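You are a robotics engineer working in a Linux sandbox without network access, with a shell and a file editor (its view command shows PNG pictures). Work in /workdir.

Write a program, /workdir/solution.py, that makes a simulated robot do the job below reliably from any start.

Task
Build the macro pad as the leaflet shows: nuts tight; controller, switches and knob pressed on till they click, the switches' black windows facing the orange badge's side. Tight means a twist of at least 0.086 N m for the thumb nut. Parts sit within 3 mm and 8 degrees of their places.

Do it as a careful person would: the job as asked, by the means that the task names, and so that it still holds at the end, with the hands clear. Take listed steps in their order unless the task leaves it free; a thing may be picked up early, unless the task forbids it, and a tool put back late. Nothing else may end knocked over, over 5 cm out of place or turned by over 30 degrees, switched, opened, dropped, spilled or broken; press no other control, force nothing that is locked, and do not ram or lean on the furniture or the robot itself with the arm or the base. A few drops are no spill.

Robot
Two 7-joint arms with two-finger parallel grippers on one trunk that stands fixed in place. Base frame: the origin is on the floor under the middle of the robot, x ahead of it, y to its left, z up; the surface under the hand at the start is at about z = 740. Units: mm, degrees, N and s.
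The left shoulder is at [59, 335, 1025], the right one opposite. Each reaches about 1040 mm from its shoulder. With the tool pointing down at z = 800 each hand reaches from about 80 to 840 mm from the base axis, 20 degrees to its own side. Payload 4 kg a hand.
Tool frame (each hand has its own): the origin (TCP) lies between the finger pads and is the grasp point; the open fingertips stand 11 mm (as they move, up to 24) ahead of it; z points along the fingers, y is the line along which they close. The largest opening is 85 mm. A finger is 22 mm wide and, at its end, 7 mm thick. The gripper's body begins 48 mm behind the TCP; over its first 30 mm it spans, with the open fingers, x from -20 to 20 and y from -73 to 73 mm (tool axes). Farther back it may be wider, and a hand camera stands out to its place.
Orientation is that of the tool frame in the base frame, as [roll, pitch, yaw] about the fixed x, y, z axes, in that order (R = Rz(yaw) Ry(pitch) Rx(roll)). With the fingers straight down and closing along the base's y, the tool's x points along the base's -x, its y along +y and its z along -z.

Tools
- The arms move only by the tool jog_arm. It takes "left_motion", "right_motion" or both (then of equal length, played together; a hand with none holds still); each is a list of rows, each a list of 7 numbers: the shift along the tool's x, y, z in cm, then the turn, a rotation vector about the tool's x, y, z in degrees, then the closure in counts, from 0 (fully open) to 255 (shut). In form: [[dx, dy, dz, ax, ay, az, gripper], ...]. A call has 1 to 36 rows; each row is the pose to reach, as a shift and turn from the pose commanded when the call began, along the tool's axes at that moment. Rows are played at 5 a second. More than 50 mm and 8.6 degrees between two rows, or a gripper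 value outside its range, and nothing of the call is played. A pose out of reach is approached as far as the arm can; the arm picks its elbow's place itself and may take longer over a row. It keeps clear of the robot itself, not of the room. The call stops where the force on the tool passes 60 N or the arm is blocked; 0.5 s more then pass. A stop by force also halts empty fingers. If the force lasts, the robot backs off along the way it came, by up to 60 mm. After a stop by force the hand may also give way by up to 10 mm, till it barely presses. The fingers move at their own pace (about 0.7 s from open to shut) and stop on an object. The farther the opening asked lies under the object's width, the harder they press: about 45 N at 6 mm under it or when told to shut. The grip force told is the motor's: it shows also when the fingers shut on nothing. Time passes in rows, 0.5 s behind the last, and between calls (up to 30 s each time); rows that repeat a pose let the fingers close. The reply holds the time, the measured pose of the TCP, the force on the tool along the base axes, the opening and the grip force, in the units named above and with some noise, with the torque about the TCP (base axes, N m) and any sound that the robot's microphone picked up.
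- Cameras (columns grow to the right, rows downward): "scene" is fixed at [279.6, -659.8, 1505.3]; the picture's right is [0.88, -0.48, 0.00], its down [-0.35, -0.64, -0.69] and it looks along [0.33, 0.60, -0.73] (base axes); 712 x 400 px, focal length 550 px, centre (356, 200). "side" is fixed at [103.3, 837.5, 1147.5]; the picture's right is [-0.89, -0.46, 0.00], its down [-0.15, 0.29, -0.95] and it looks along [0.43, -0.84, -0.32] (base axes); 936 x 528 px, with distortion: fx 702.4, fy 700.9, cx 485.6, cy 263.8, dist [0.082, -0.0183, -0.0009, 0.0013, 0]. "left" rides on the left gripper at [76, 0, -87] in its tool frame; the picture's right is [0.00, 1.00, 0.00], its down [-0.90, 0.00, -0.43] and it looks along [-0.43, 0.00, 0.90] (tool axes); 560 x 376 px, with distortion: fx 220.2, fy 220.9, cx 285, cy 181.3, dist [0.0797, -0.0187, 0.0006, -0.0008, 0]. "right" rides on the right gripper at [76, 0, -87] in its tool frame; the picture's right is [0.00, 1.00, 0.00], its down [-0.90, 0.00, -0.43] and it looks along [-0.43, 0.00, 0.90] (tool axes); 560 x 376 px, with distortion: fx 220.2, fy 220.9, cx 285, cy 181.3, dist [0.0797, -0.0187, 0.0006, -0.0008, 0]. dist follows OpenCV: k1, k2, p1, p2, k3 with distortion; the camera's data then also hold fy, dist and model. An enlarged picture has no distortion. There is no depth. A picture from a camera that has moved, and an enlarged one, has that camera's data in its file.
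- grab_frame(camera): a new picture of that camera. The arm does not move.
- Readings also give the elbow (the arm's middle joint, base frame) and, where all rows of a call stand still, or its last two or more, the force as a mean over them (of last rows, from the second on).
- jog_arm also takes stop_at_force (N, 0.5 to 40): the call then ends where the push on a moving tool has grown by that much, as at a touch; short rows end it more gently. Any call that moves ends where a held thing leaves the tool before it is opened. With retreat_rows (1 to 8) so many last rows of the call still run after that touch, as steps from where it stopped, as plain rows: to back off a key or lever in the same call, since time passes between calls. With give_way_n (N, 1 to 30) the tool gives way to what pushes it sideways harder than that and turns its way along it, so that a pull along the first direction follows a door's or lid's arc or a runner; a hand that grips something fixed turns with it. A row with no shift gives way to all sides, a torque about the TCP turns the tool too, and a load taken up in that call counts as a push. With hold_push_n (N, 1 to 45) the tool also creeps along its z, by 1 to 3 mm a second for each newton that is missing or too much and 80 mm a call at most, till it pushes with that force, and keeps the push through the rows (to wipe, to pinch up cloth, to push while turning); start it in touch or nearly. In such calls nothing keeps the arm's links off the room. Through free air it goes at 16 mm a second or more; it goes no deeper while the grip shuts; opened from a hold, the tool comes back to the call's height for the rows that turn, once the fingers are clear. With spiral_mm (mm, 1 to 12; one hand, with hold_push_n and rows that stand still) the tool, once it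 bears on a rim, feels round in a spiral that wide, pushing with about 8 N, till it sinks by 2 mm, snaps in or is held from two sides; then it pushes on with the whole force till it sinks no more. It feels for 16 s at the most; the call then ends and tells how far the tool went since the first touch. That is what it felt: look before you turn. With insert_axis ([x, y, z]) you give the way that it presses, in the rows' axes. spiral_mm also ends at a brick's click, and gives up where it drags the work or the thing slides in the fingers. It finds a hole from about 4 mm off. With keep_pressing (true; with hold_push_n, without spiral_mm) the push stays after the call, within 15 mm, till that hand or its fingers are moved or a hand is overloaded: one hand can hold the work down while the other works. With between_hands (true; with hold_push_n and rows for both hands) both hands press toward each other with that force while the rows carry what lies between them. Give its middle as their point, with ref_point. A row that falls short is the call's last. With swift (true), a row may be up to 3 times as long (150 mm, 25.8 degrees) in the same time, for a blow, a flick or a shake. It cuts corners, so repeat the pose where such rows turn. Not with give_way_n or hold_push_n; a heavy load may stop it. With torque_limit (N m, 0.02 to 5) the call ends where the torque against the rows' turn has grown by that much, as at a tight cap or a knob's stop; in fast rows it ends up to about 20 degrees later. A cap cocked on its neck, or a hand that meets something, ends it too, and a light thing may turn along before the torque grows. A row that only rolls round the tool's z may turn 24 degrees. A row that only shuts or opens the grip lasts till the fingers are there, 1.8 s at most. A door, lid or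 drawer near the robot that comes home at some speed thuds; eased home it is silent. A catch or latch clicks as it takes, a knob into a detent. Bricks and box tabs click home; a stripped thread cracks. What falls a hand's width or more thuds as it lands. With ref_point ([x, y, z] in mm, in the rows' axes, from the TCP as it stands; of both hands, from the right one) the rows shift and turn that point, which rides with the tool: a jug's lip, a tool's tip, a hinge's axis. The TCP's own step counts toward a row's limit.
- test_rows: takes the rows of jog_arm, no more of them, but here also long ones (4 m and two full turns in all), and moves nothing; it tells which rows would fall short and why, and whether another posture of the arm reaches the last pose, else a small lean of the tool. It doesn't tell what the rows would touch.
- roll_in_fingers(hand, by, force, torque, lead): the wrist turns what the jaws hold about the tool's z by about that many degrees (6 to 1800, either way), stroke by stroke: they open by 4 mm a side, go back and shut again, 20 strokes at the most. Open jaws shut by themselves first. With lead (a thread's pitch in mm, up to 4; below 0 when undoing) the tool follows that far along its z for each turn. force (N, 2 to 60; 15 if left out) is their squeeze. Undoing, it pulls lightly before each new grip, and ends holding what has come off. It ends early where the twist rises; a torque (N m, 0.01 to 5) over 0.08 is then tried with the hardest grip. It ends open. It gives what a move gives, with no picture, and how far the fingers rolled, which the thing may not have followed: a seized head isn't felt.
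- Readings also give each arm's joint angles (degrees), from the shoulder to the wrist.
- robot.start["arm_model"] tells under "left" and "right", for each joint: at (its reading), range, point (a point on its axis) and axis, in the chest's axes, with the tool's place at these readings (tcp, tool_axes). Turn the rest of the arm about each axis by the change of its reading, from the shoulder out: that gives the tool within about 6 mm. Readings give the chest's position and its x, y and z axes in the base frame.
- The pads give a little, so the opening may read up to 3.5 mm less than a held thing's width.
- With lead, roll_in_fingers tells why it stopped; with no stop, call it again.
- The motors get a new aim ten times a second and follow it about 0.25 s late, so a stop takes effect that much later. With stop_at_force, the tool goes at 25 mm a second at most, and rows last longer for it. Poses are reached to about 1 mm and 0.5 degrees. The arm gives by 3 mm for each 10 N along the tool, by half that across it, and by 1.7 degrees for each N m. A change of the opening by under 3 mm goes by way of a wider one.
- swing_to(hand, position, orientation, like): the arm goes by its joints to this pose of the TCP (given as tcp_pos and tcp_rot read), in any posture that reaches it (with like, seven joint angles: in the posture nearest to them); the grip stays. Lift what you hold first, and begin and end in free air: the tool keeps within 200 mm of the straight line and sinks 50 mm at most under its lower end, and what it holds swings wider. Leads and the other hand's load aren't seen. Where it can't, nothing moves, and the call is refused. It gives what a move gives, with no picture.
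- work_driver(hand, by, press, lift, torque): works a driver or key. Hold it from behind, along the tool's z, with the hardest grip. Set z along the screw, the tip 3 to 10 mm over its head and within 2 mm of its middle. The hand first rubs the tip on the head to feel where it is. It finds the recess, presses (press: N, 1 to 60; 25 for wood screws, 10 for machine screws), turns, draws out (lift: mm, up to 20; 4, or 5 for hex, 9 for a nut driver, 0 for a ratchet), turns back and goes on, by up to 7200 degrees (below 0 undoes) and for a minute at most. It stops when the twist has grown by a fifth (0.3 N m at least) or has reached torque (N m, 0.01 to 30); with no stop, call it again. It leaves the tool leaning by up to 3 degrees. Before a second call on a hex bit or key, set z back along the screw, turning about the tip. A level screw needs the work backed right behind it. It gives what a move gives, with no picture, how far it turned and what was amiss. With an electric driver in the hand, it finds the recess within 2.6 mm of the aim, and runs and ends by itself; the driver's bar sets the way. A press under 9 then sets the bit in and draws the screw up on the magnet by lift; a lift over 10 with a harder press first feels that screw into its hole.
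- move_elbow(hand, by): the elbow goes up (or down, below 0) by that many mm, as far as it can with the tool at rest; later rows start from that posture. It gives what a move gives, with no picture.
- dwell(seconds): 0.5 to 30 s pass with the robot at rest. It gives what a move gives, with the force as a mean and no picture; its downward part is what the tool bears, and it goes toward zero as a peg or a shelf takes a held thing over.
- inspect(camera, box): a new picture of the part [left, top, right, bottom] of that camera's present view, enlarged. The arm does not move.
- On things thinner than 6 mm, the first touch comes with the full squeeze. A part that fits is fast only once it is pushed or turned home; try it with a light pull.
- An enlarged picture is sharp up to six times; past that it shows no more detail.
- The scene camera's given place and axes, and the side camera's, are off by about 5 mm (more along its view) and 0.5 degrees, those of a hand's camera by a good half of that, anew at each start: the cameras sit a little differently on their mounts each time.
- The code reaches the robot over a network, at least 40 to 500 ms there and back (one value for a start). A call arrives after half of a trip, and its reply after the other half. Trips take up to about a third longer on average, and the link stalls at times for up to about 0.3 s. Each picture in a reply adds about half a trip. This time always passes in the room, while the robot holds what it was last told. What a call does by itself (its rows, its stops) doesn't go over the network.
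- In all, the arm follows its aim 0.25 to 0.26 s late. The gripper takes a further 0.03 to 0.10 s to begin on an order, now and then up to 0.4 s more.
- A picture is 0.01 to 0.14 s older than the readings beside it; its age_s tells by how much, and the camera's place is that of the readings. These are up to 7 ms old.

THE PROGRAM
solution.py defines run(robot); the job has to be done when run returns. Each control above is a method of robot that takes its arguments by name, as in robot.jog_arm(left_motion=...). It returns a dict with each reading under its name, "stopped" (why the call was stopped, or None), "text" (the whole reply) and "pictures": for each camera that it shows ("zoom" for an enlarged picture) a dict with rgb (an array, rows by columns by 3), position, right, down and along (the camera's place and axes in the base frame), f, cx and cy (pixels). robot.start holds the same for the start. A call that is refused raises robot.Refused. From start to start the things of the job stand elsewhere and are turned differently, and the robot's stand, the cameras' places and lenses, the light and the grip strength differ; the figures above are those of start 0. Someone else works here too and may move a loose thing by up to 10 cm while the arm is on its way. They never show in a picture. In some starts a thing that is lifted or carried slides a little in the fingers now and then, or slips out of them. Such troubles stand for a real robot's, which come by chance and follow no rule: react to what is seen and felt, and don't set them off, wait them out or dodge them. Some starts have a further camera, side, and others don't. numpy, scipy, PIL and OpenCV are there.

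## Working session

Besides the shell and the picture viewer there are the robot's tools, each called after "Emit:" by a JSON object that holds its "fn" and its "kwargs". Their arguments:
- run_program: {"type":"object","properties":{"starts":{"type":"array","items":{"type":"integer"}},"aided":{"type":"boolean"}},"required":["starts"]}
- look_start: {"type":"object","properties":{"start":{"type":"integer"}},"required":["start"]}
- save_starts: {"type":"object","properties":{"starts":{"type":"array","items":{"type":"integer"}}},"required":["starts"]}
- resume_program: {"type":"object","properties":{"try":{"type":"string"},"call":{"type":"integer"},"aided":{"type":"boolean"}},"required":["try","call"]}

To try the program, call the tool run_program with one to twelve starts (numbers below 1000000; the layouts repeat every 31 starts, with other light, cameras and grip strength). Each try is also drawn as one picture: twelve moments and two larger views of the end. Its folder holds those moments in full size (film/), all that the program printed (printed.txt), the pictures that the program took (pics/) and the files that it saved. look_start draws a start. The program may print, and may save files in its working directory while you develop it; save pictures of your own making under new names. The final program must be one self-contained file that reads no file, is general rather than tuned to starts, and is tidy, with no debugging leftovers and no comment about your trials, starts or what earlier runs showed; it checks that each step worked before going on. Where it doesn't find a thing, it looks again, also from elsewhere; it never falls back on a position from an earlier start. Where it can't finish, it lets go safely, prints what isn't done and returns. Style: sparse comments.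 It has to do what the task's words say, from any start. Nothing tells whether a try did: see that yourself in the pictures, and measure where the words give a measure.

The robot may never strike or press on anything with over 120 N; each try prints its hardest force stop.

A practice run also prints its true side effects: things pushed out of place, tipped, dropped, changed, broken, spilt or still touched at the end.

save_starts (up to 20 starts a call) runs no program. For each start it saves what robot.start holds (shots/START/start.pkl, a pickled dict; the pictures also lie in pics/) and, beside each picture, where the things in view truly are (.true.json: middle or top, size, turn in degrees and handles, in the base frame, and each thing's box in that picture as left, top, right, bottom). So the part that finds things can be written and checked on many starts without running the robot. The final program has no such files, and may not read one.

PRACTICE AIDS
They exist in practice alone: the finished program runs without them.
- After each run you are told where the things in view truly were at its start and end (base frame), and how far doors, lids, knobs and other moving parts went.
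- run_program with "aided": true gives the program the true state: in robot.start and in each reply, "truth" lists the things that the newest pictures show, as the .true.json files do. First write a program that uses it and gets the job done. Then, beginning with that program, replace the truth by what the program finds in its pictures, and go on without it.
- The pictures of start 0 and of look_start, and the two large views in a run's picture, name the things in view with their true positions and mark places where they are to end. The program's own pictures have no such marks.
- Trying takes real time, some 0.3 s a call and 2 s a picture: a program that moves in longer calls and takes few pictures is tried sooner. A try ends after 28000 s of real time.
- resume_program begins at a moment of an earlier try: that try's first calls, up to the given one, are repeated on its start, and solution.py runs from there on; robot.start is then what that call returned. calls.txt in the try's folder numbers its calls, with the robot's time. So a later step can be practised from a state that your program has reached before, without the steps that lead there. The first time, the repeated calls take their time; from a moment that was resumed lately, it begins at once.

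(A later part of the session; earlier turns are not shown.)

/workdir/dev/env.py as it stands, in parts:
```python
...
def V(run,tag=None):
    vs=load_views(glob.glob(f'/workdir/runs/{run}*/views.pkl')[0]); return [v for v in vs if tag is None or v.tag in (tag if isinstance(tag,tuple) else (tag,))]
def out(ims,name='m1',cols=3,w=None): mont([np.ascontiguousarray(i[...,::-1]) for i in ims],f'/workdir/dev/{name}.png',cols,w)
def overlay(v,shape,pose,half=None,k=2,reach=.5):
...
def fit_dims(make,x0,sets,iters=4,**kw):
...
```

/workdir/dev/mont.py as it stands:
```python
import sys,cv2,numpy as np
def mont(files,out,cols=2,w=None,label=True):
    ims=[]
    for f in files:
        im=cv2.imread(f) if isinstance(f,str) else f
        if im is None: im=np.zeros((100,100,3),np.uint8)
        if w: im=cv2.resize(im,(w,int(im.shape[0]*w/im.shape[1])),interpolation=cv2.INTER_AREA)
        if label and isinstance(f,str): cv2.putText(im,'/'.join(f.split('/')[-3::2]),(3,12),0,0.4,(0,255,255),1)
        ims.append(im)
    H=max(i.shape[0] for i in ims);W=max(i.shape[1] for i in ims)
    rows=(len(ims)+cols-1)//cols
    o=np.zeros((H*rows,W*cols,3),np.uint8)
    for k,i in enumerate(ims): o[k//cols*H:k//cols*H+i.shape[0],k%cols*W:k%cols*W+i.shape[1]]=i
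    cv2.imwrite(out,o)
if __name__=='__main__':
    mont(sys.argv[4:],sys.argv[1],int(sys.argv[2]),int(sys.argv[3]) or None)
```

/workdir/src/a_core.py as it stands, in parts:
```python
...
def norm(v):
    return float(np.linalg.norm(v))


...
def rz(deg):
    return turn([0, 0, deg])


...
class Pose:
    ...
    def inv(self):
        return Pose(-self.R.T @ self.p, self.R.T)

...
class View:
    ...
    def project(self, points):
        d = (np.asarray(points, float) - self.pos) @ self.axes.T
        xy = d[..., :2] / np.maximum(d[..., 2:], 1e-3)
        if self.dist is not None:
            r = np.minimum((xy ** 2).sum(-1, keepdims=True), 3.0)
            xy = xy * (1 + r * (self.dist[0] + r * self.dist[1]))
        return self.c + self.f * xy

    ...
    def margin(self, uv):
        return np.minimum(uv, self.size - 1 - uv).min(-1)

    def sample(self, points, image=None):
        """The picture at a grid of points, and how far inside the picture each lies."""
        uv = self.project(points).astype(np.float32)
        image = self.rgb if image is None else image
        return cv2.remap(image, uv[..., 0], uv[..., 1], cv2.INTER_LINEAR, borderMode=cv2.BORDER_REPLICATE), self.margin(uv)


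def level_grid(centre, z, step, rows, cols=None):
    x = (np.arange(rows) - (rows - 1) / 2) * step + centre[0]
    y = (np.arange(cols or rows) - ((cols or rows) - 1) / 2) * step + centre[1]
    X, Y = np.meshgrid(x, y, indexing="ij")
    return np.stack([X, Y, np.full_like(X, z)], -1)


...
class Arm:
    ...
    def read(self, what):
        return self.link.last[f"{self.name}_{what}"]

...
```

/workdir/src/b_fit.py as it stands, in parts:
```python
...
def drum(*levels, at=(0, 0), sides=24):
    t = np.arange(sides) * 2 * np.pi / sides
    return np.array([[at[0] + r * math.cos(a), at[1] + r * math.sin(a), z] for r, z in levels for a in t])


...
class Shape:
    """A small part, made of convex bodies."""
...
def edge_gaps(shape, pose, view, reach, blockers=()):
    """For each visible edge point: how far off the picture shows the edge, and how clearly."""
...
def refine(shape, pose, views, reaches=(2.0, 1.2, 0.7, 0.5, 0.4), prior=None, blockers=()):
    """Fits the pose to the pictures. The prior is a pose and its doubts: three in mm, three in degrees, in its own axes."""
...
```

View /workdir/start0/pics/000_scene.png

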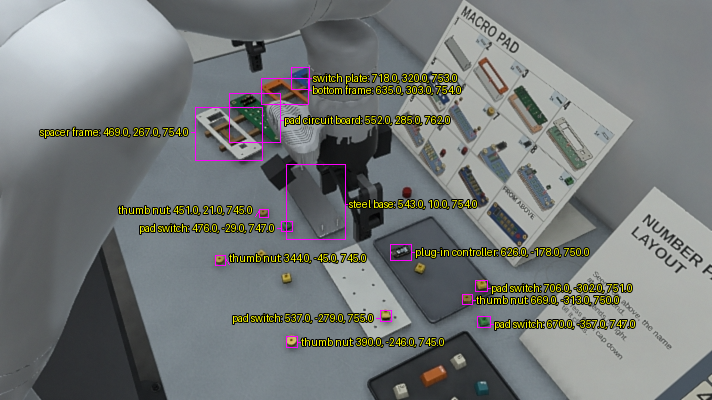

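```bash
cd /workdir; ls runs runs/010*; ls shots/0 shots/0/pics; python3 -c "
import json
d=json.load(open('shots/0/pics/000_scene.true.json'))
for t in (d if isinstance(d,list) else d.get('things',d)): print(t)
"
```

```text
runs:
002_start0
003_start0
004_start0
005_start0
006_start0
007_start1
007_start13
007_start4
007_start5
007_start8
007_start9
008_start0
009_start0
010_start0

runs/010_start0:
calls.txt
film
film.png
pics
printed.txt
solution.py
views.pkl
shots/0:
pics
start.pkl

shots/0/pics:
000_left.json
000_left.png
000_left.true.json
000_right.json
000_right.png
000_right.true.json
000_scene.json
000_scene.png
000_scene.true.json
000_side.json
000_side.png
000_side.true.json
{'name': 'steel base', 'centre': [543.0, 10.0, 754.0], 'size': [184.0, 56.0, 28.0], 'yaw': -90.0, 'tilt': 0, 'foot_top_z': [740.0, 768.0], 'box': [286, 164, 345, 239]}
{'name': 'bottom frame', 'centre': [635.0, 303.0, 754.0], 'size': [184.0, 56.0, 5.0], 'yaw': -78.0, 'tilt': 0, 'foot_top_z': [752.0, 757.0], 'box': [261, 78, 308, 104]}
{'name': 'pad circuit board', 'centre': [552.0, 285.0, 762.0], 'size': [184.0, 56.0, 20.0], 'yaw': -78.0, 'tilt': 0, 'foot_top_z': [752.0, 772.0], 'box': [229, 93, 280, 142]}
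{'name': 'spacer frame', 'centre': [469.0, 267.0, 754.0], 'size': [184.0, 56.0, 4.0], 'yaw': -78.0, 'tilt': 0, 'foot_top_z': [752.0, 756.0], 'box': [195, 107, 262, 160]}
{'name': 'switch plate', 'centre': [718.0, 320.0, 753.0], 'size': [184.0, 56.0, 2.0], 'yaw': -78.0, 'tilt': 0, 'foot_top_z': [752.0, 753.0], 'box': [291, 67, 309, 89]}
{'name': 'thumb nut', 'centre': [451.0, 21.0, 745.0], 'size': [16.0, 16.0, 11.0], 'yaw': 120.0, 'tilt': 0, 'foot_top_z': [740.0, 751.0], 'box': [259, 209, 268, 217]}
{'name': 'thumb nut', 'centre': [390.0, -246.0, 745.0], 'size': [16.0, 16.0, 11.0], 'yaw': 106.0, 'tilt': 0, 'foot_top_z': [740.0, 751.0], 'box': [286, 336, 297, 347]}
{'name': 'thumb nut', 'centre': [669.0, -313.0, 750.0], 'size': [16.0, 16.0, 11.0], 'yaw': -146.0, 'tilt': 13, 'foot_top_z': [742.0, 758.0], 'box': [462, 294, 472, 304]}
{'name': 'thumb nut', 'centre': [344.0, -45.0, 745.0], 'size': [16.0, 16.0, 11.0], 'yaw': 126.0, 'tilt': 0, 'foot_top_z': [740.0, 751.0], 'box': [215, 255, 225, 265]}
{'name': 'plug-in controller', 'centre': [626.0, -178.0, 750.0], 'size': [18.0, 34.0, 11.0], 'yaw': 85.0, 'tilt': 0, 'foot_top_z': [744.0, 755.0], 'box': [390, 244, 411, 260]}
{'name': 'pad switch', 'centre': [630.0, -39.0, 747.0], 'size': [16.0, 16.0, 14.0], 'yaw': -107.0, 'tilt': 0, 'foot_top_z': [740.0, 755.0]}
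{'name': 'pad switch', 'centre': [640.0, 101.0, 747.0], 'size': [16.0, 16.0, 14.0], 'yaw': -43.0, 'tilt': 0, 'foot_top_z': [740.0, 755.0]}
{'name': 'pad switch', 'centre': [706.0, -302.0, 751.0], 'size': [16.0, 16.0, 14.0], 'yaw': 165.0, 'tilt': 0, 'foot_top_z': [744.0, 758.0], 'box': [475, 280, 487, 291]}
{'name': 'pad switch', 'centre': [537.0, -279.0, 755.0], 'size': [16.0, 16.0, 14.0], 'yaw': 64.0, 'tilt': 30, 'foot_top_z': [745.0, 765.0], 'box': [380, 310, 391, 321]}
{'name': 'pad switch', 'centre': [476.0, -29.0, 747.0], 'size': [16.0, 16.0, 14.0], 'yaw': 90.0, 'tilt': 0, 'foot_top_z': [740.0, 755.0], 'box': [281, 221, 292, 231]}
{'name': 'pad switch', 'centre': [670.0, -357.0, 747.0], 'size': [16.0, 16.0, 14.0], 'yaw': 162.0, 'tilt': 0, 'foot_top_z': [740.0, 755.0], 'box': [477, 316, 490, 327]}
```

```bash
cd /workdir/dev; cat > t.py <<'EOF'
exec(open('env.py').read())
ims=[]
for tag,name,P,yaw in [('base','steel base',(543,10,740),-90),('spacer','spacer frame',(469,267,752),-78),('pcb','circuit board',(552,285,752),-78),('frame','bottom frame',(635,303,752),-78),('plate','switch plate',(718,320,752),-78)]:
    vs=V('010',tag); sh=SHEETS[name]
    for flip in (0,180):
        p0=Pose(P,rz(yaw+flip))
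        t=time.time()
        p,s=refine(sh,p0,vs,reaches=(3,2,1,.6,.5),prior=(p0,(9,9,2,2,2,9)))
        print(name,flip,p,round(s,2),time.time()-t,[round(refine(sh,p,[v],reaches=(.5,),prior=(p,(1,1,.1,.1,.1,1)))[1],2) for v in vs])
        if flip==0 or s>best[1]: best=(p,s)
    ims+=[overlay(v,sh,best[0],k=1) for v in vs]
out(ims,cols=3,w=560)
EOF
python3 t.py
```

```text
steel base 0 <[543.71  10.22 740.62] tilt 1.4 yaw -90.0> 0.66 0.10457968711853027 [0.68, 0.69, 0.64]
steel base 180 <[543.53  10.13 739.5 ] tilt 5.0 yaw 89.9> 0.64 0.030683517456054688 [0.62, 0.68, 0.63]
spacer frame 0 <[468.71 267.65 751.98] tilt 0.1 yaw -78.2> 0.95 0.12172651290893555 [0.96, 0.93, 0.97]
spacer frame 180 <[468.73 267.64 751.94] tilt 0.1 yaw 101.8> 0.7 0.05212092399597168 [0.75, 0.74, 0.66]
circuit board 0 <[551.76 285.03 752.65] tilt 0.1 yaw -78.2> 0.88 0.19879841804504395 [0.92, 0.95, 0.87]
circuit board 180 <[551.8  284.99 752.75] tilt 0.3 yaw 101.8> 0.56 0.03571176528930664 [0.62, 0.61, 0.51]
bottom frame 0 <[635.15 302.47 751.8 ] tilt 0.3 yaw -78.0> 0.82 0.19305109977722168 [0.95, 0.93, 0.72]
bottom frame 180 <[635.16 302.46 751.8 ] tilt 0.3 yaw 102.0> 0.74 0.034639835357666016 [0.8, 0.78, 0.72]
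switch plate 0 <[717.88 320.27 752.78] tilt 0.3 yaw -78.3> 0.82 0.20324039459228516 [0.9, 0.94, 0.84]
switch plate 180 <[717.99 320.23 752.59] tilt 0.4 yaw 101.7> 0.66 0.062066078186035156 [0.74, 0.79, 0.65]
```

View /workdir/dev/m1.png

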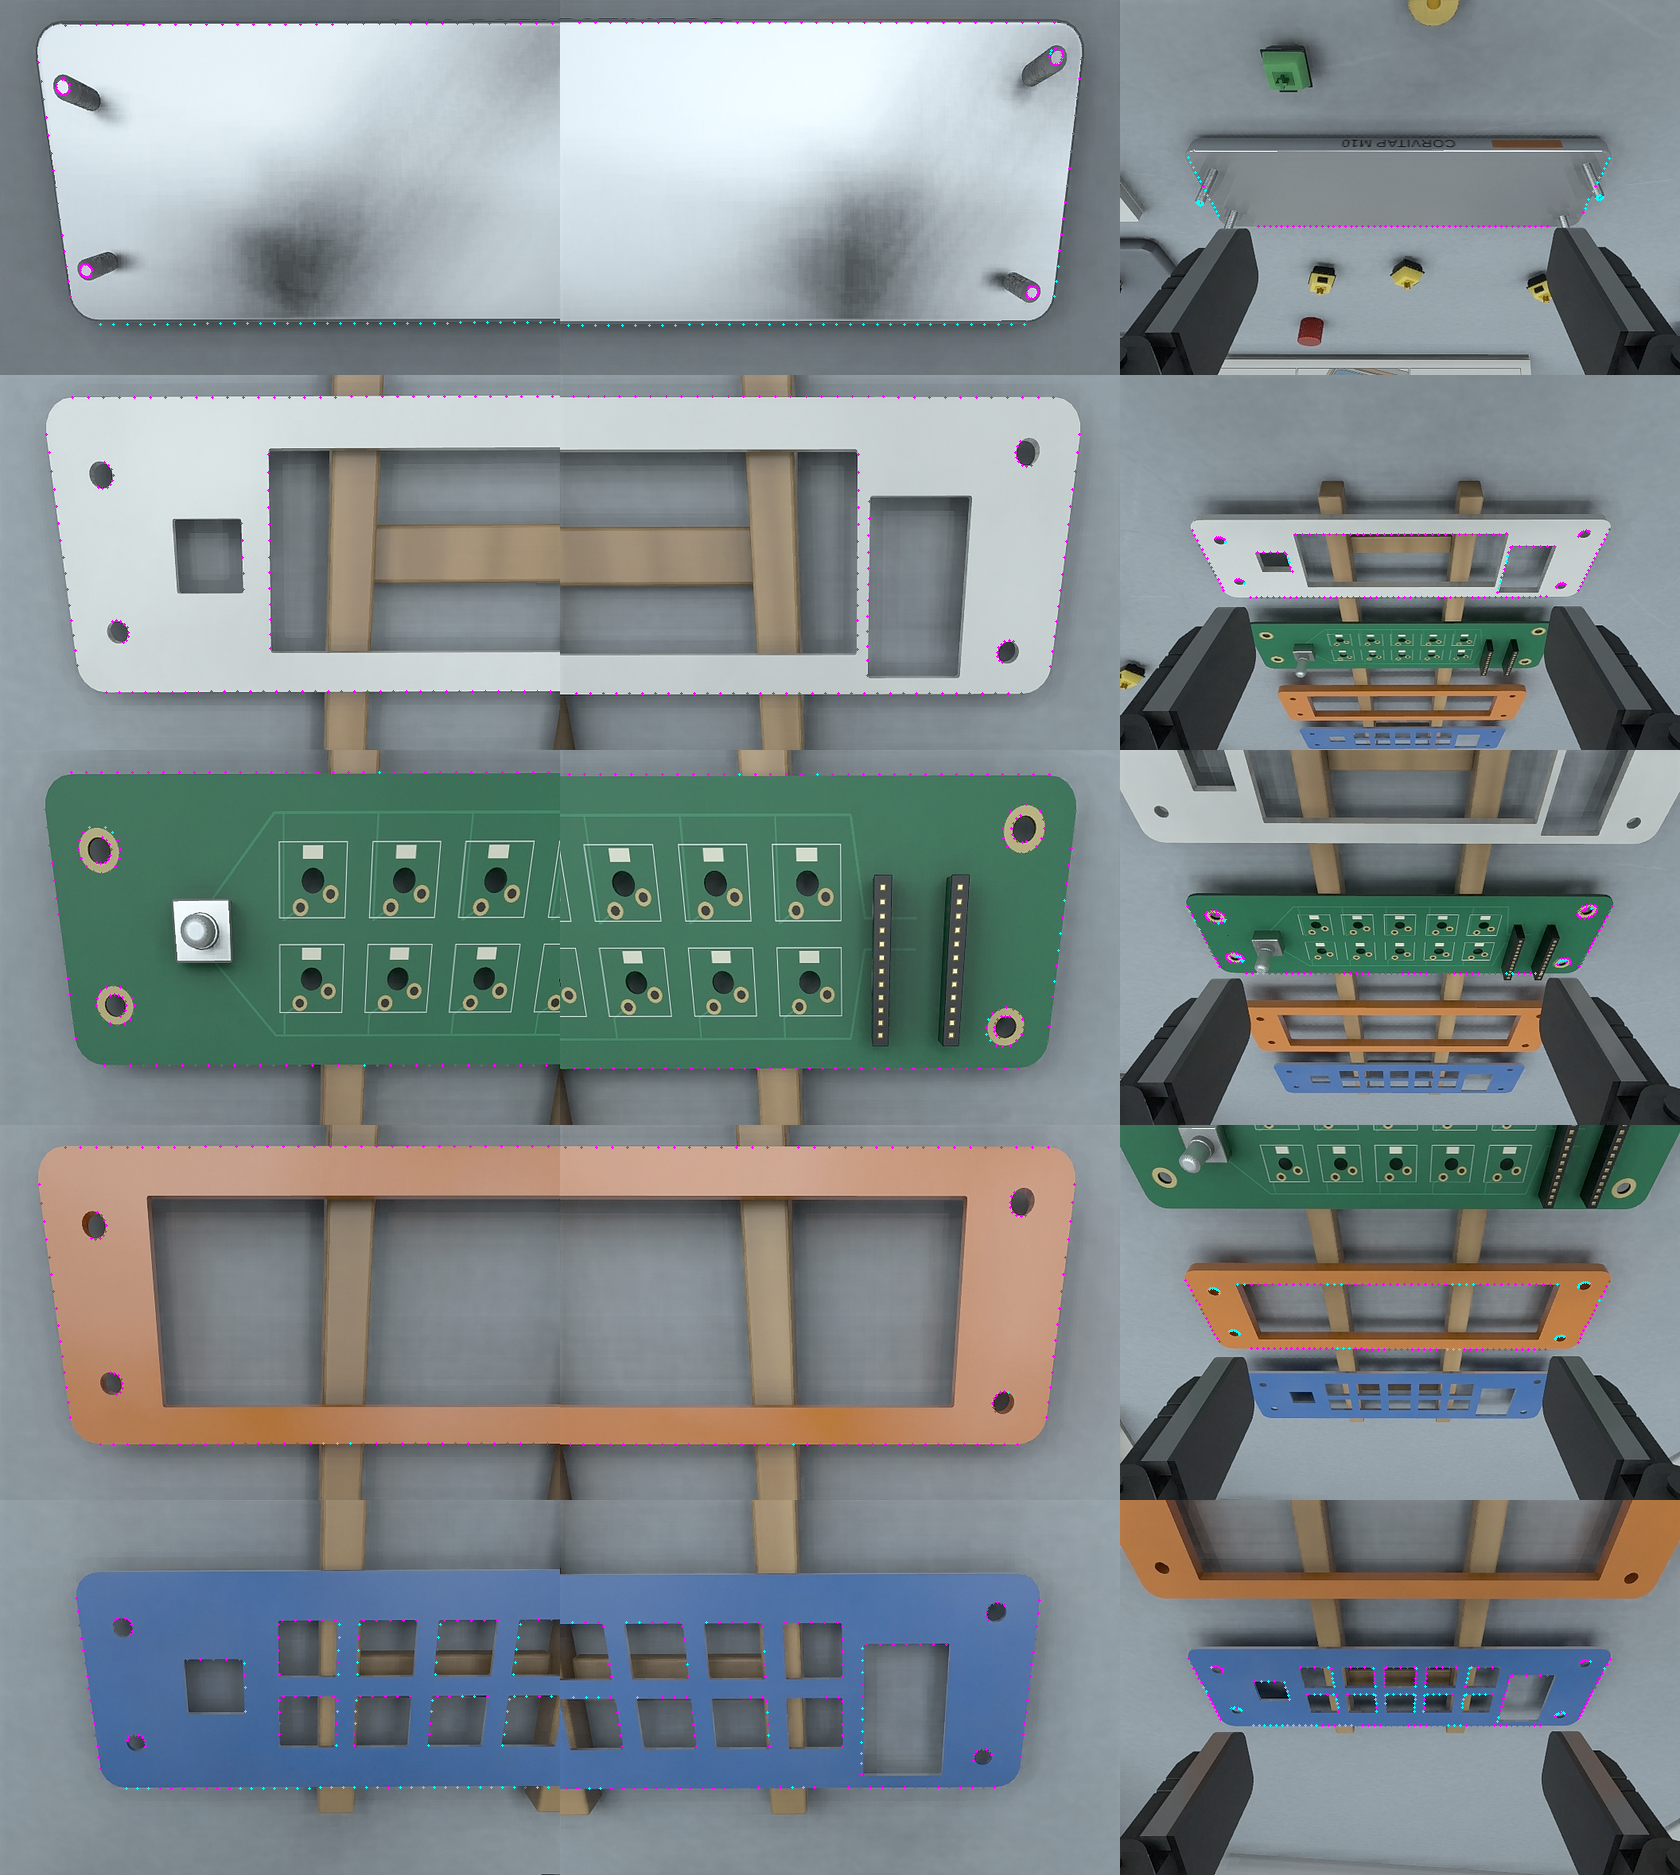

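```bash
cd /workdir/dev; cat > t.py <<'EOF'
exec(open('env.py').read())
vs=V('010','base'); sh=SHEETS['steel base']
p0=Pose((543.7,10.2,740),rz(-90))
p,s=refine(sh,p0,vs[:2],reaches=(2,1,.6,.5),prior=(p0,(9,9,.01,.01,.01,9)))
print(p,s)
ims=[]
for v in vs:
    at,ac,g,cl=edge_gaps(sh,p,v,1.0)
    loc=p.inv()(at)
    for nm,m in [('+x',(loc[:,0]>91.9)),('-x',(loc[:,0]<-91.9)),('+y',loc[:,1]>27.9),('-y',loc[:,1]<-27.9)]+[(f'stud{x},{y}',(np.hypot(loc[:,0]-x,loc[:,1]-y)<2)) for x,y in STUDS]:
        if m.any(): print(v.n,nm,m.sum(),np.median(g[m]).round(2),cl[m].mean().round(2), np.linalg.lstsq(np.c_[(ac[m]@p.R)[:,:2],np.ones(m.sum())],g[m],rcond=None)[0] if 'stud' in nm else '')
    
for v in vs[:2]:
    for x,y in STUDS:
        c=v.project(p([x,y,22.]))
        if v.margin(c)>10:
            M=np.array([[6,0,280-6*c[0]],[0,6,280-6*c[1]]]); ims.append(cv2.warpAffine(v.rgb,M,(560,560),flags=cv2.INTER_CUBIC))
for v in V('010','knob'): ims.append(v.rgb)
out(ims,cols=3,w=480)
EOF
python3 t.py
```

```text
<[543.1   10.19 740.  ] tilt 0.0 yaw -90.2> 0.8119341637726891
6 +x 15 0.02 1.0 
6 +y 35 -0.17 1.0 
6 -y 32 -0.32 1.0 
6 stud82,15 16 -0.11 1.0 [ 0.16  0.11 -0.1 ]
6 stud82,-15 16 -0.05 1.0 [ 0.15  0.11 -0.07]
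7 -x 15 -0.01 1.0 
7 +y 35 -0.04 1.0 
7 -y 31 -0.27 1.0 
7 stud-82,19 16 -0.08 1.0 [-0.22  0.07 -0.09]
7 stud-82,-19 16 -0.09 1.0 [-0.17 -0.05 -0.09]
8 +x 14 0.83 0.9 
8 -x 14 0.84 0.91 
8 +y 51 1.33 1.0 
8 stud-82,-19 16 -0.99 0.9 [ 0.29 -0.4  -0.78]
8 stud82,-15 16 -1.2 0.97 [-0.01 -0.28 -1.08]
```

View /workdir/dev/m1.png

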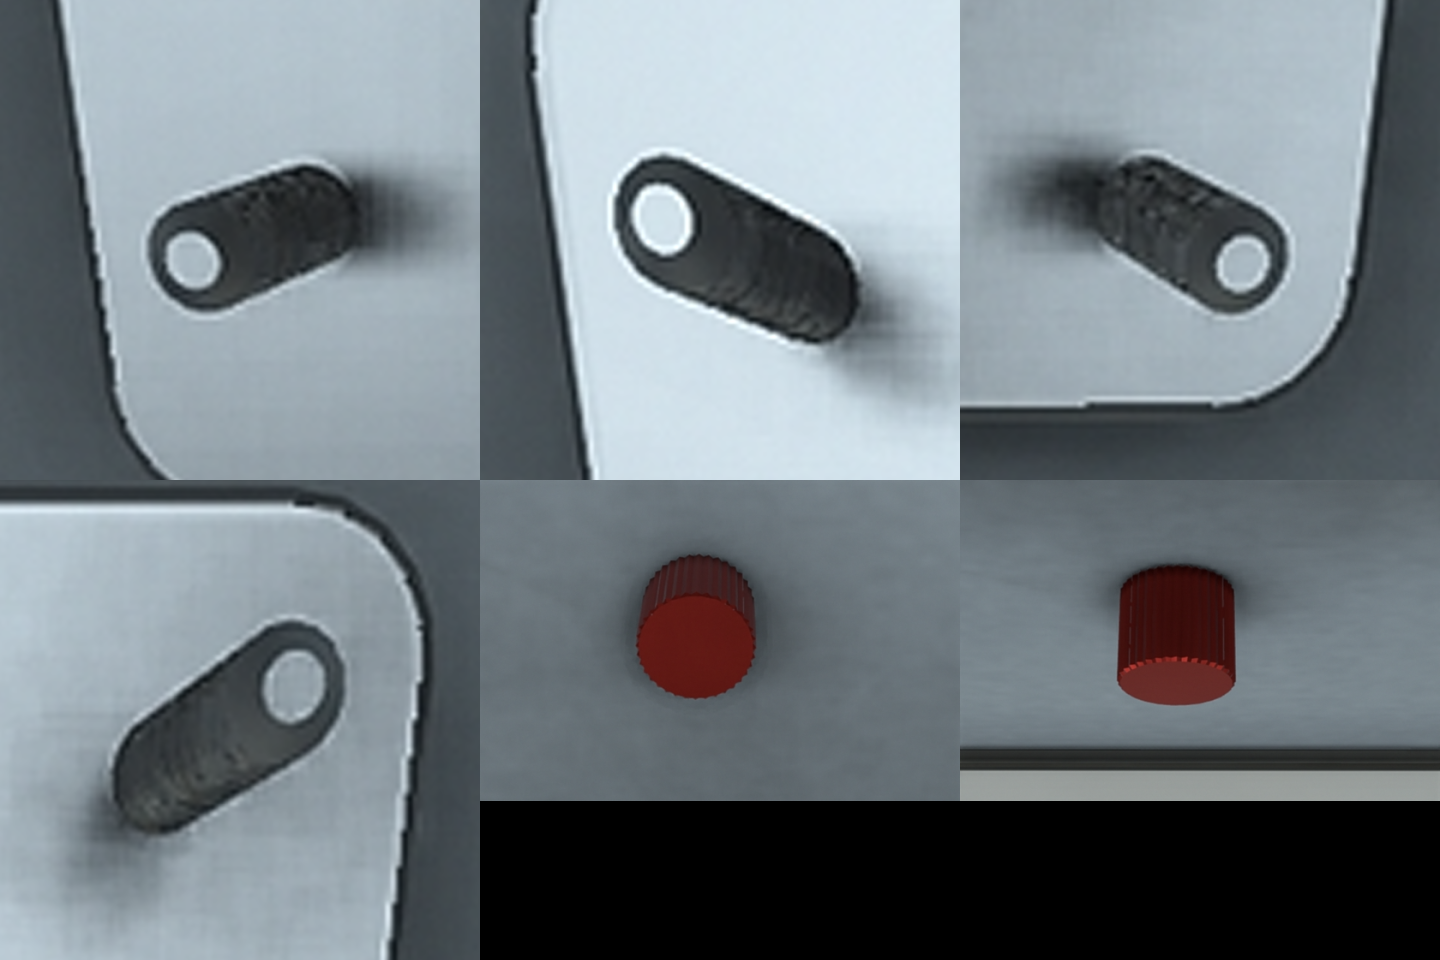

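```bash
cd /workdir/dev; cat > t.py <<'EOF'
exec(open('env.py').read())
vs=V('010','knob')
def mk(r,z1,top,rt): return Shape("red", (drum((r, 0), (r, z1), (rt, top)), PAINT))
p0=Pose((715,-59,740))
sets=[[p0,vs,(p0,(9,9,.05,.1,.1,1))]]
sets[0][0]=refine(mk(9,16,16.5,8.6),p0,vs,reaches=(4,3,2,1),prior=sets[0][2])[0]
x=fit_dims(mk,dict(r=9,z1=16,top=16.5,rt=8.6),sets,iters=5); print(sets[0][0])
ims=[overlay(v,mk(**x),sets[0][0],half=110) for v in vs]
for v in V('009','ctl'): ims.append((255*(v.rgb/255.)**.6).astype(np.uint8)); print(v.pos,v.f)
out(ims,cols=3,w=560)
EOF
python3 t.py
```

```text
{'r': 8.6, 'z1': 15.6, 'top': 16.1, 'rt': 8.6} -25.46255103442112
{'r': 8.8, 'z1': 15.4, 'top': 16.1, 'rt': 8.6} -32.70612246067434
{'r': 8.8, 'z1': 15.3, 'top': 16.1, 'rt': 8.6} -33.20342939250888
{'r': 8.8, 'z1': 15.3, 'top': 16.1, 'rt': 8.6} -33.238943028689675
{'r': 8.8, 'z1': 15.3, 'top': 16.1, 'rt': 8.6} -33.26341489729816
<[713.45 -60.41 740.  ] tilt 0.0 yaw 0.0>
[ 464.95 -177.77  826.53] [1317.3 1317.3]
[625.37 -16.9  825.13] [1331.8 1331.8]
[ 622.64 -178.27  908.53] [1326.2 1326.2]
```

View /workdir/dev/m1.png

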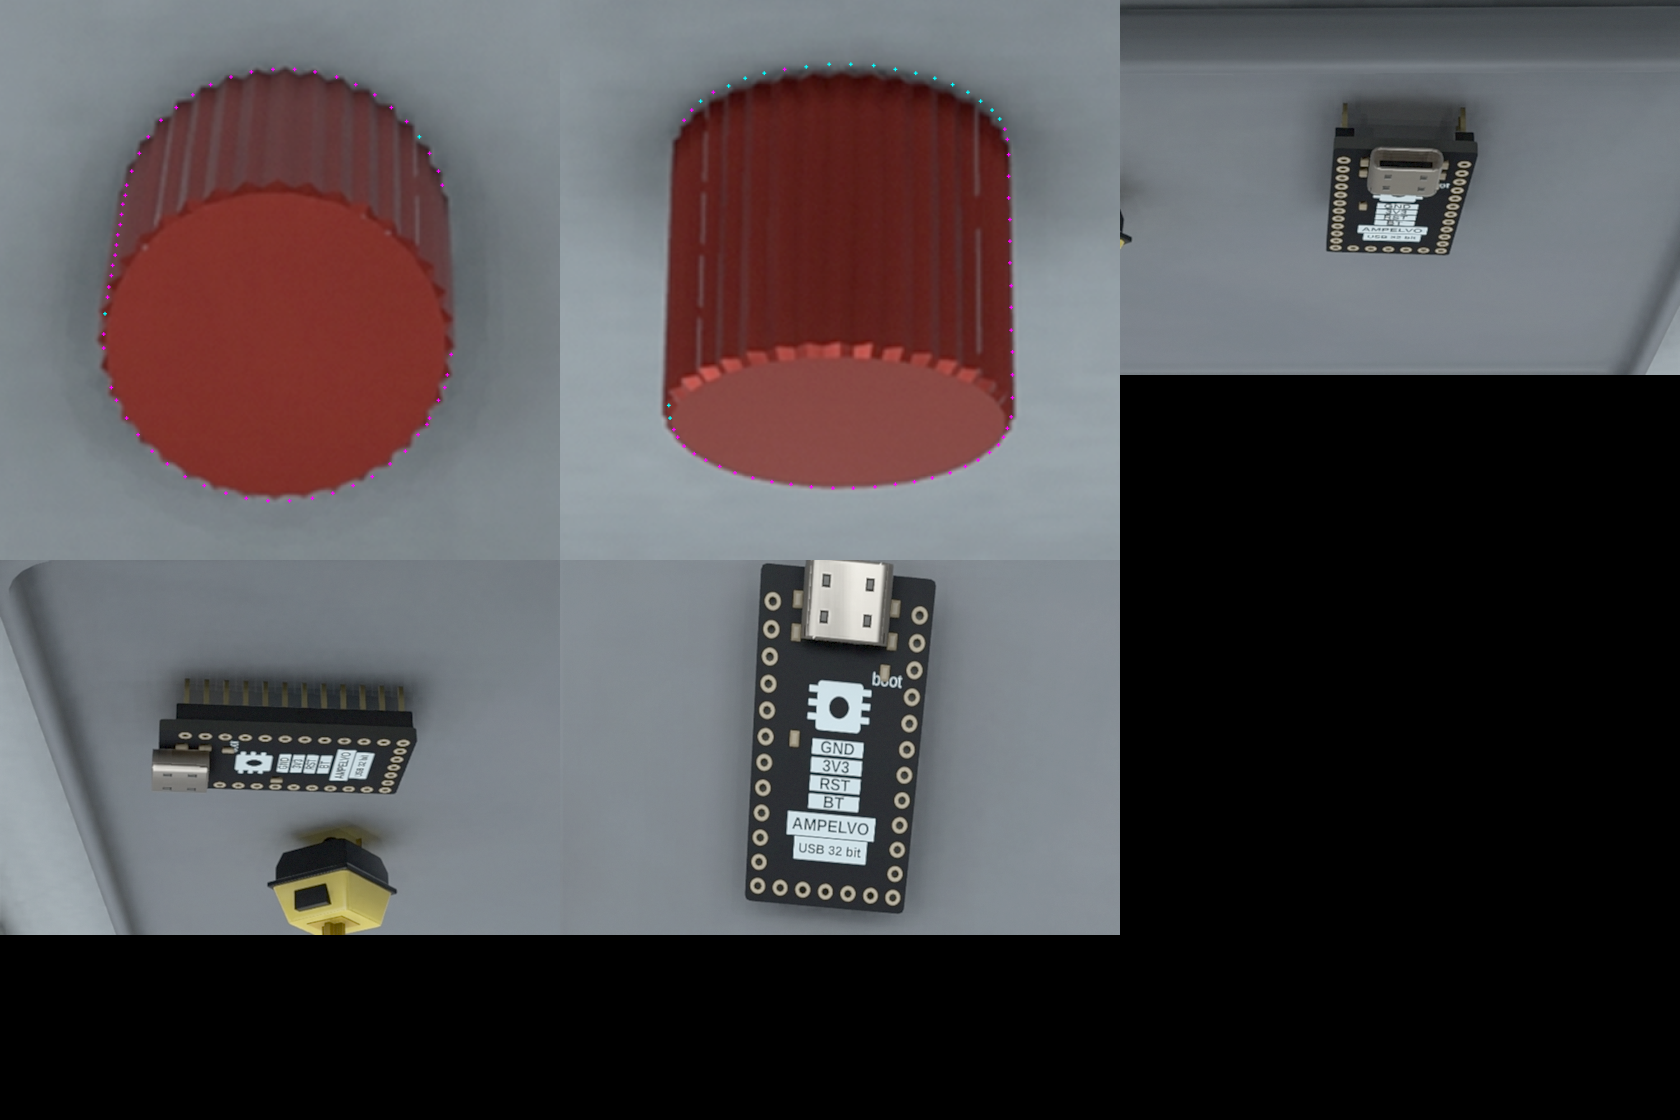

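```bash
cd /workdir/dev; cat > t.py <<'EOF'
exec(open('env.py').read())
vs=V('009','ctl')
def mk(w=9,l=16.5,top=7.6,th=1.6,pl=2.5,py0=-16.2,py1=14.2,pw=8.9,uw=4.45,u0=10,u1=17.4,uh=3.2,cw=2.2,c0=1.5,c1=6.2,lw=2.7,l0=-6.3,l1=.7,aw=4.7,a0=-9.2,a1=-6.8,bw=4,b0=-11.6):
    def pr(w,a,b): return (box(w,(a,b),(top,top+.04)),BRIGHT)
    return Shape(None,(box(w,l,(top-th,top)),DARK),*[(box((s*6.35,s*pw),(py0,py1),(top-th-pl,top-th)),DARK) for s in(-1,1)],
      *[(box((s*7.2,s*8.05),(py0,py1),(0,top-th-pl)),HIDDEN) for s in(-1,1)],
      (box(uw,(u0,u1),(top,top+uh)),HIDDEN),pr(cw,c0,c1),pr(lw,l0,l1),pr(aw,a0,a1),pr(bw,b0,a0))
import inspect
x0={k:p.default for k,p in inspect.signature(mk).parameters.items()}
p0=Pose((626,-178,744),rz(85))
sets=[[p0,vs,(p0,(9,9,.05,.1,.1,9))]]
sets[0][0]=refine(mk(),p0,vs,reaches=(2,1,.6),prior=sets[0][2])[0]
fix={k:x0.pop(k) for k in ('uw','u0','u1','uh','pw')}
x=fit_dims(lambda **k:mk(**k,**fix),x0,sets,iters=3); print(sets[0][0])
print(refine(mk(**x),sets[0][0],vs))
ims=[overlay(v,mk(**x),sets[0][0],half=180) for v in vs]
p=sets[0][0]
g=p(level_grid((0,0),x['top'],.05,480,760))
im=vs[2].sample(g)[0].copy()
for i in range(12):
  for s in (-1,1): cv2.circle(im,(int(379.5+(-15+2.54*i)/.05),int(239.5+s*7.62/.05)),3,(255,0,0),-1)
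ims.append(im)
out(ims,cols=2,w=760)
EOF
python3 t.py
```

```text
{'w': 9, 'l': 16.5, 'top': 7.8, 'th': 1.2, 'pl': 2.1, 'py0': -16.1, 'py1': 14.2, 'cw': 2.3, 'c0': 1.5, 'c1': 6.4, 'lw': 2.7, 'l0': -6.3, 'l1': 0.8, 'aw': 4.8, 'a0': -9.2, 'a1': -6.8, 'bw': 4, 'b0': -11.6} -102.99757805276406
{'w': 9, 'l': 16.5, 'top': 7.8, 'th': 1.0, 'pl': 2.3, 'py0': -16.1, 'py1': 14.2, 'cw': 2.4, 'c0': 1.6, 'c1': 6.4, 'lw': 2.8, 'l0': -6.3, 'l1': 0.8, 'aw': 4.8, 'a0': -9.1, 'a1': -6.8, 'bw': 4, 'b0': -11.6} -106.37657034268777
{'w': 9, 'l': 16.5, 'top': 7.9, 'th': 1.1, 'pl': 2.2, 'py0': -16.1, 'py1': 14.2, 'cw': 2.4, 'c0': 1.6, 'c1': 6.4, 'lw': 2.8, 'l0': -6.3, 'l1': 0.8, 'aw': 4.8, 'a0': -9.1, 'a1': -6.8, 'bw': 4, 'b0': -11.6} -106.84554092136821
<[ 626.29 -178.33  744.01] tilt 0.0 yaw 85.3>
(<[ 626.23 -178.49  743.99] tilt 1.4 yaw 85.3>, 0.8522195670035637)
```

View /workdir/dev/m1.png

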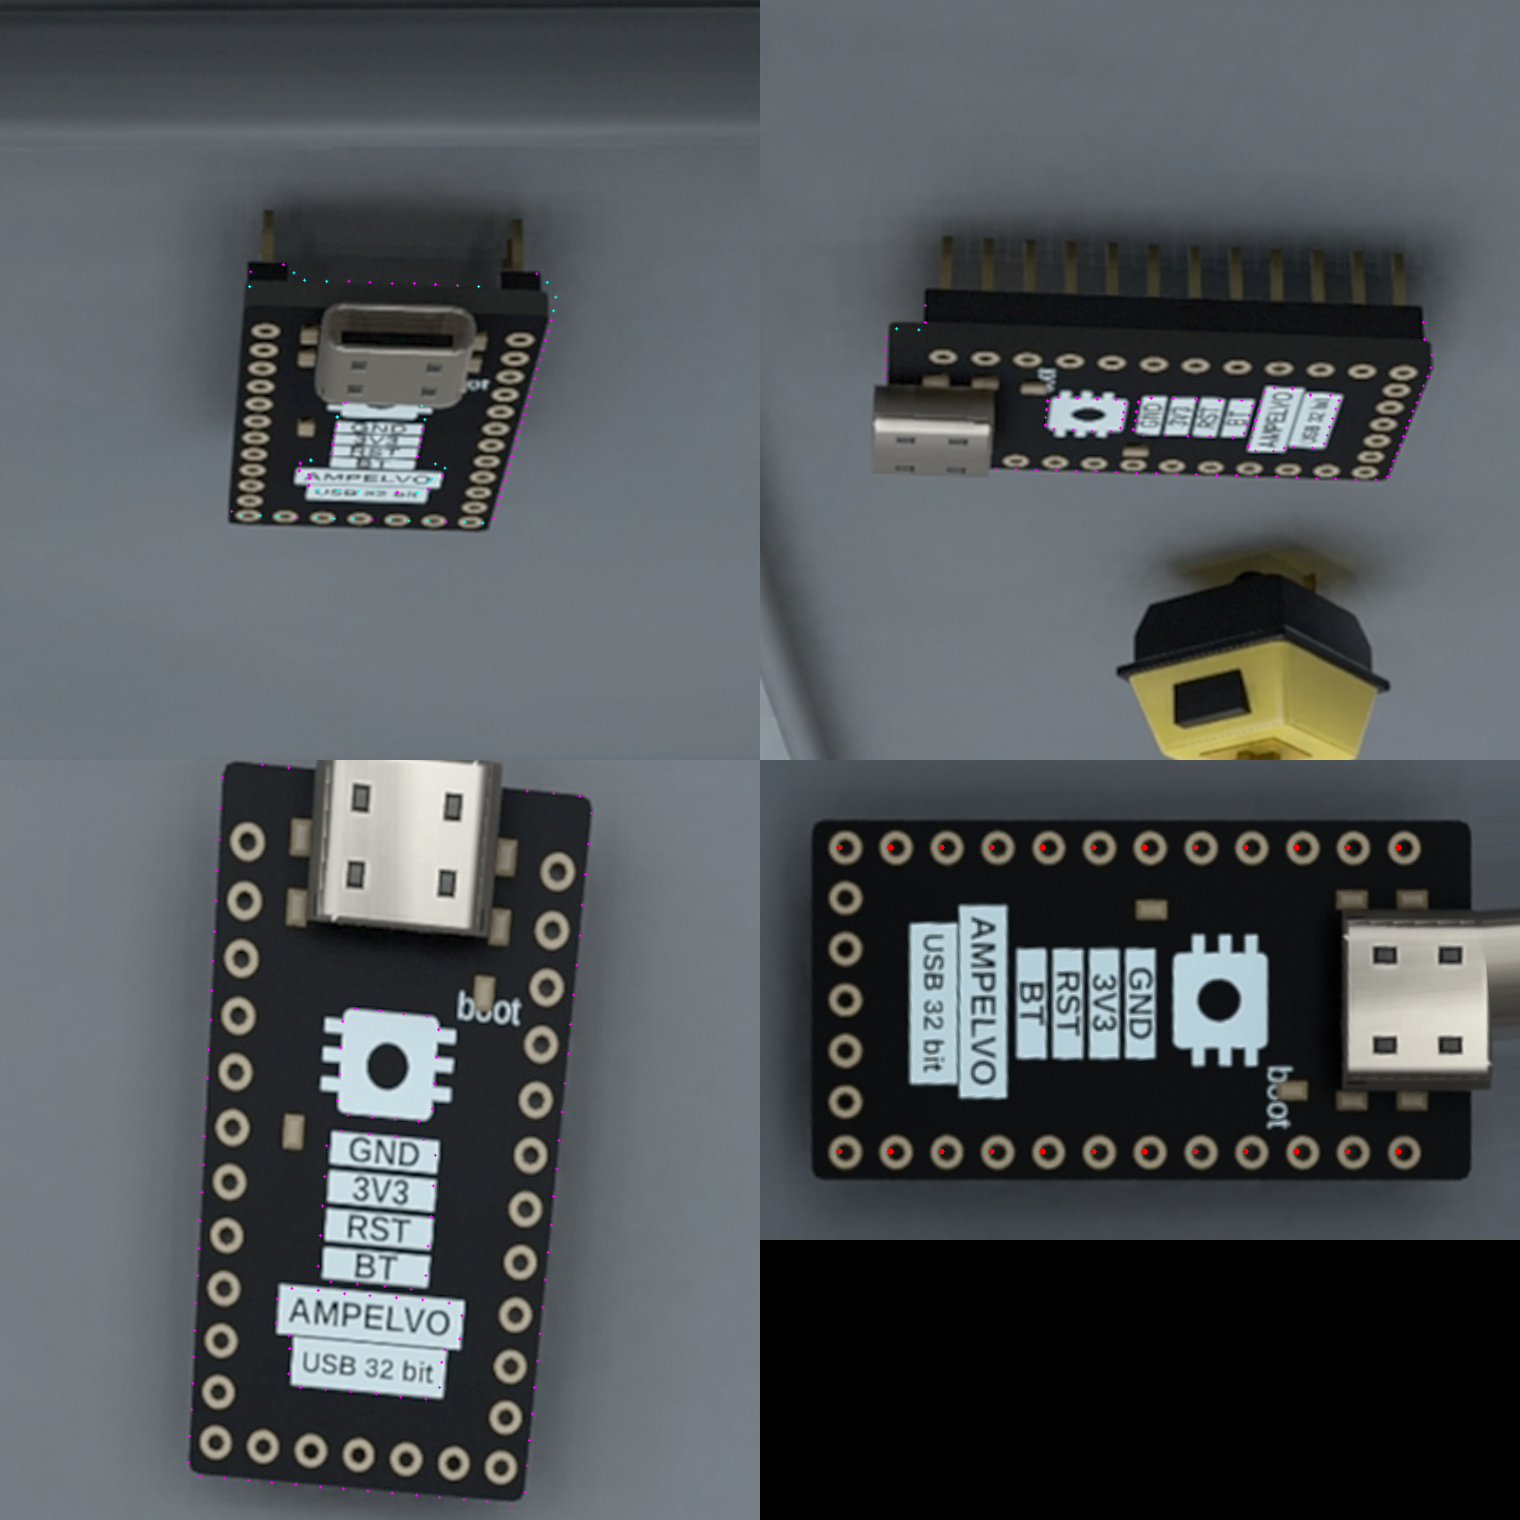

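```bash
cd /workdir/dev; cat > t.py <<'EOF'
exec(open('env.py').read())
vs=V('010','pcb'); sh=SHEETS['circuit board']
p0=Pose((552,285,752),rz(-78))
p,s=refine(sh,p0,vs,reaches=(3,2,1,.6,.5),prior=(p0,(9,9,2,2,2,9)))
print(p)
ims=[]
for z in (7.1,8.6,10.1):
  for v in (vs[1],vs[2]):
    im=v.sample(p(level_grid((-61,6),z,.1,260,400)))[0].copy()
    im=(255*(im/255.)**.6).astype(np.uint8)
    for i in range(12):
      for s in (-1,1): cv2.circle(im,(int(round(199.5+(i-5.5)*25.4)),int(round(129.5+s*76.2))),1,(255,0,0),-1)
    ims.append(im)
for z in (8,20):
  for v in (vs[0],vs[2]):
    im=v.sample(p(level_grid((61,0),z,.1,260,400)))[0].copy()
    cv2.circle(im,(200,130),30,(255,0,0),1); cv2.rectangle(im,(140,70),(260,190),(255,0,0),1)
    ims.append(im)
out(ims,cols=4,w=400)
EOF
python3 t.py
```

```text
<[551.76 285.03 752.65] tilt 0.1 yaw -78.2>
```

View /workdir/dev/m1.png

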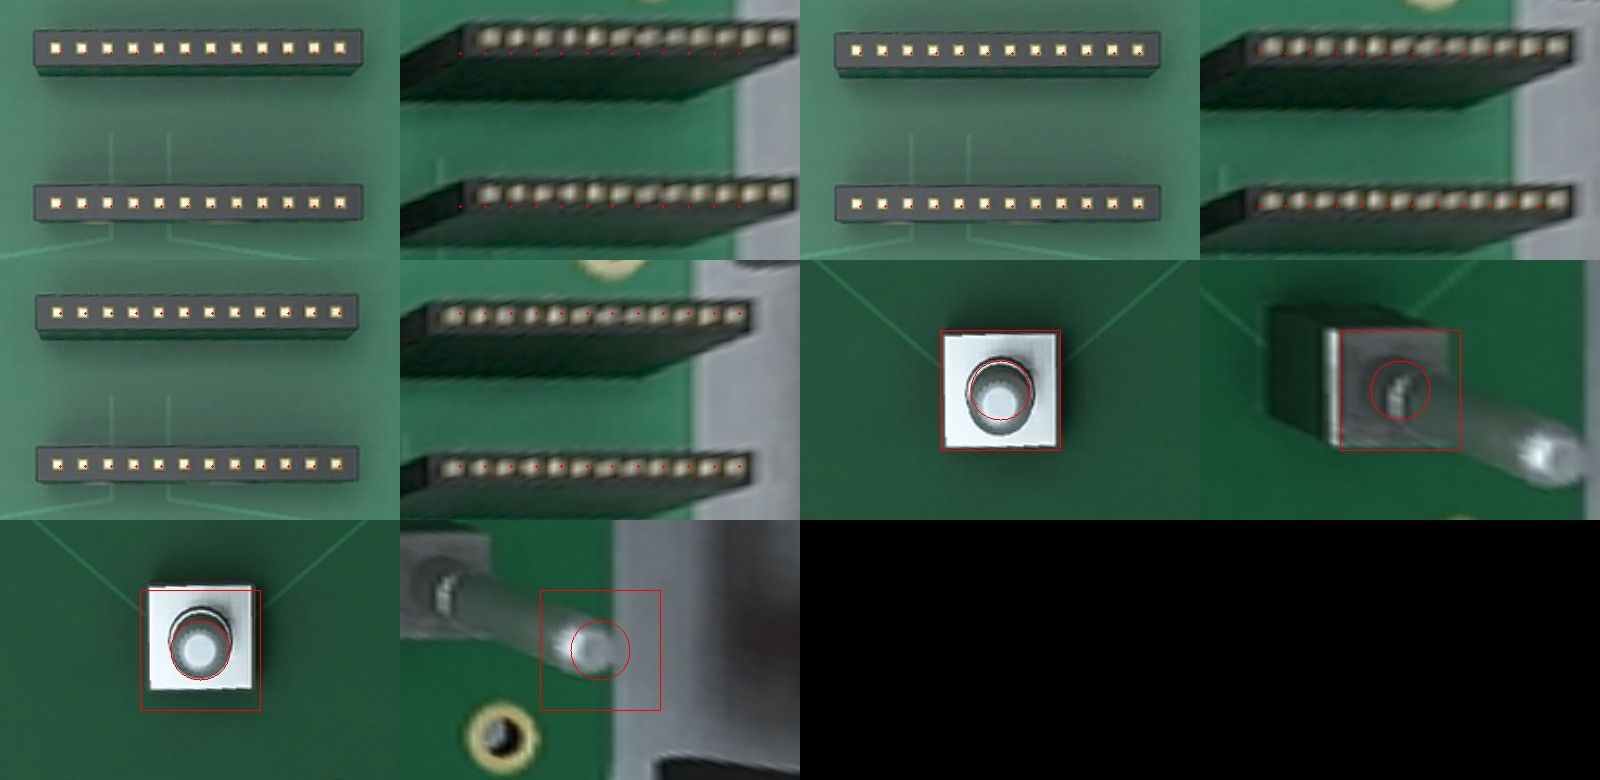

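```bash
cd /workdir/dev; cat > truth.py <<'EOF'
import json,glob,numpy as np
def truth(s):
    T={}
    for f in glob.glob(f'/workdir/shots/{s%31}/pics/*.true.json'):
        d=json.load(open(f))
        for t in (d if isinstance(d,list) else d.get('things',d)): T[(t['name'],tuple(t['centre']))]=t
    return list(T.values())
EOF
cat > t.py <<'EOF'
from truth import *
for s in range(16):
    T=truth(s); b=[t for t in T if t['name']=='steel base'][0]
    c=np.array(b['centre'][:2]); a=np.radians(b['yaw']); u=np.array([np.cos(a),np.sin(a)]); v=np.array([-u[1],u[0]])
    P=np.array([c+x*u+y*v for x,y in [(-82,19),(-82,-19),(82,15),(82,-15)]])
    dl=np.linalg.norm(P-[59,335],axis=1).max(); dr=np.linalg.norm(P-[59,-335],axis=1).max()
    far=[(t['name'][:6],t['centre'][:2],t['tilt']) for t in T if min(np.linalg.norm(np.array(t['centre'][:2])-[59,y]) for y in (335,-335))>705]
    print(s,c,b['yaw'],'L',round(dl),'R',round(dr),far,'tilts',[(t['name'][4:7],t['tilt']) for t in T if t['tilt']>2])
EOF
python3 t.py
```

```text
0 [543.  10.] -90.0 L 644 R 660 [] tilts [('b n', 13), ('swi', 30)]
1 [540.  87.] -178.0 L 622 R 716 [('switch', [827.0, 333.0], 0), ('thumb ', [718.0, 79.0], 0), ('thumb ', [700.0, -15.0], 0), ('plug-i', [728.0, 36.0], 0)] tilts [('swi', 111), ('swi', 110)]
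2 [469. 110.] 180.0 L 549 R 676 [('switch', [764.0, 318.0], 0), ('thumb ', [701.0, 40.0], 0)] tilts []
3 [648.  78.] -177.0 L 725 R 799 [('pad ci', [830.0, 253.0], 5), ('thumb ', [724.0, -13.0], 0)] tilts [('cir', 5)]
4 [490. 148.] 1.0 L 551 R 716 [] tilts [('cir', 5), ('swi', 110), ('swi', 119)]
5 [437.  33.] 161.0 L 568 R 585 [('thumb ', [722.0, 85.0], 0), ('thumb ', [809.0, -128.0], 0), ('pad sw', [735.0, -13.0], 0), ('pad sw', [756.0, 42.0], 0)] tilts [('swi', 139)]
6 [425. 126.] -86.0 L 483 R 663 [('switch', [781.0, 275.0], 0)] tilts [('swi', 110)]
7 [694.  30.] 61.0 L 729 R 811 [('bottom', [770.0, 256.0], 0), ('switch', [855.0, 257.0], 0)] tilts []
8 [467.  23.] 179.0 L 592 R 618 [('thumb ', [786.0, 13.0], 0), ('plug-i', [739.0, -42.0], 0)] tilts [('swi', 119), ('swi', 30), ('swi', 110)]
9 [479. -60.] 152.0 L 661 R 562 [('thumb ', [790.0, -304.0], 39), ('pad sw', [806.0, -347.0], 111)] tilts [('b n', 39), ('swi', 119), ('swi', 111)]
10 [507.  39.] -132.0 L 573 R 667 [('pad sw', [762.0, -130.0], 110)] tilts [('swi', 140), ('swi', 110)]
11 [ 514. -103.] 14.0 L 691 R 594 [('bottom', [764.0, 181.0], 0), ('switch', [848.0, 195.0], 0), ('thumb ', [741.0, -52.0], 0), ('pad sw', [720.0, 17.0], 0)] tilts [('swi', 111), ('swi', 110), ('swi', 110)]
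12 [467.  68.] -1.0 L 566 R 643 [('pad ci', [822.0, 424.0], 6), ('switch', [764.0, 362.0], 0), ('thumb ', [761.0, -151.0], 0)] tilts [('cir', 6)]
13 [723.  -8.] 117.0 L 826 R 765 [('steel ', [723.0, -8.0], 0), ('switch', [797.0, 213.0], 0), ('pad sw', [850.0, -401.0], 0), ('pad sw', [750.0, -137.0], 0)] tilts [('swi', 72)]
14 [403. 146.] -176.0 L 473 R 660 [('thumb ', [704.0, 4.0], 0), ('pad sw', [745.0, -7.0], 0)] tilts [('swi', 111)]
15 [543.  -2.] -85.0 L 656 R 647 [] tilts []
```

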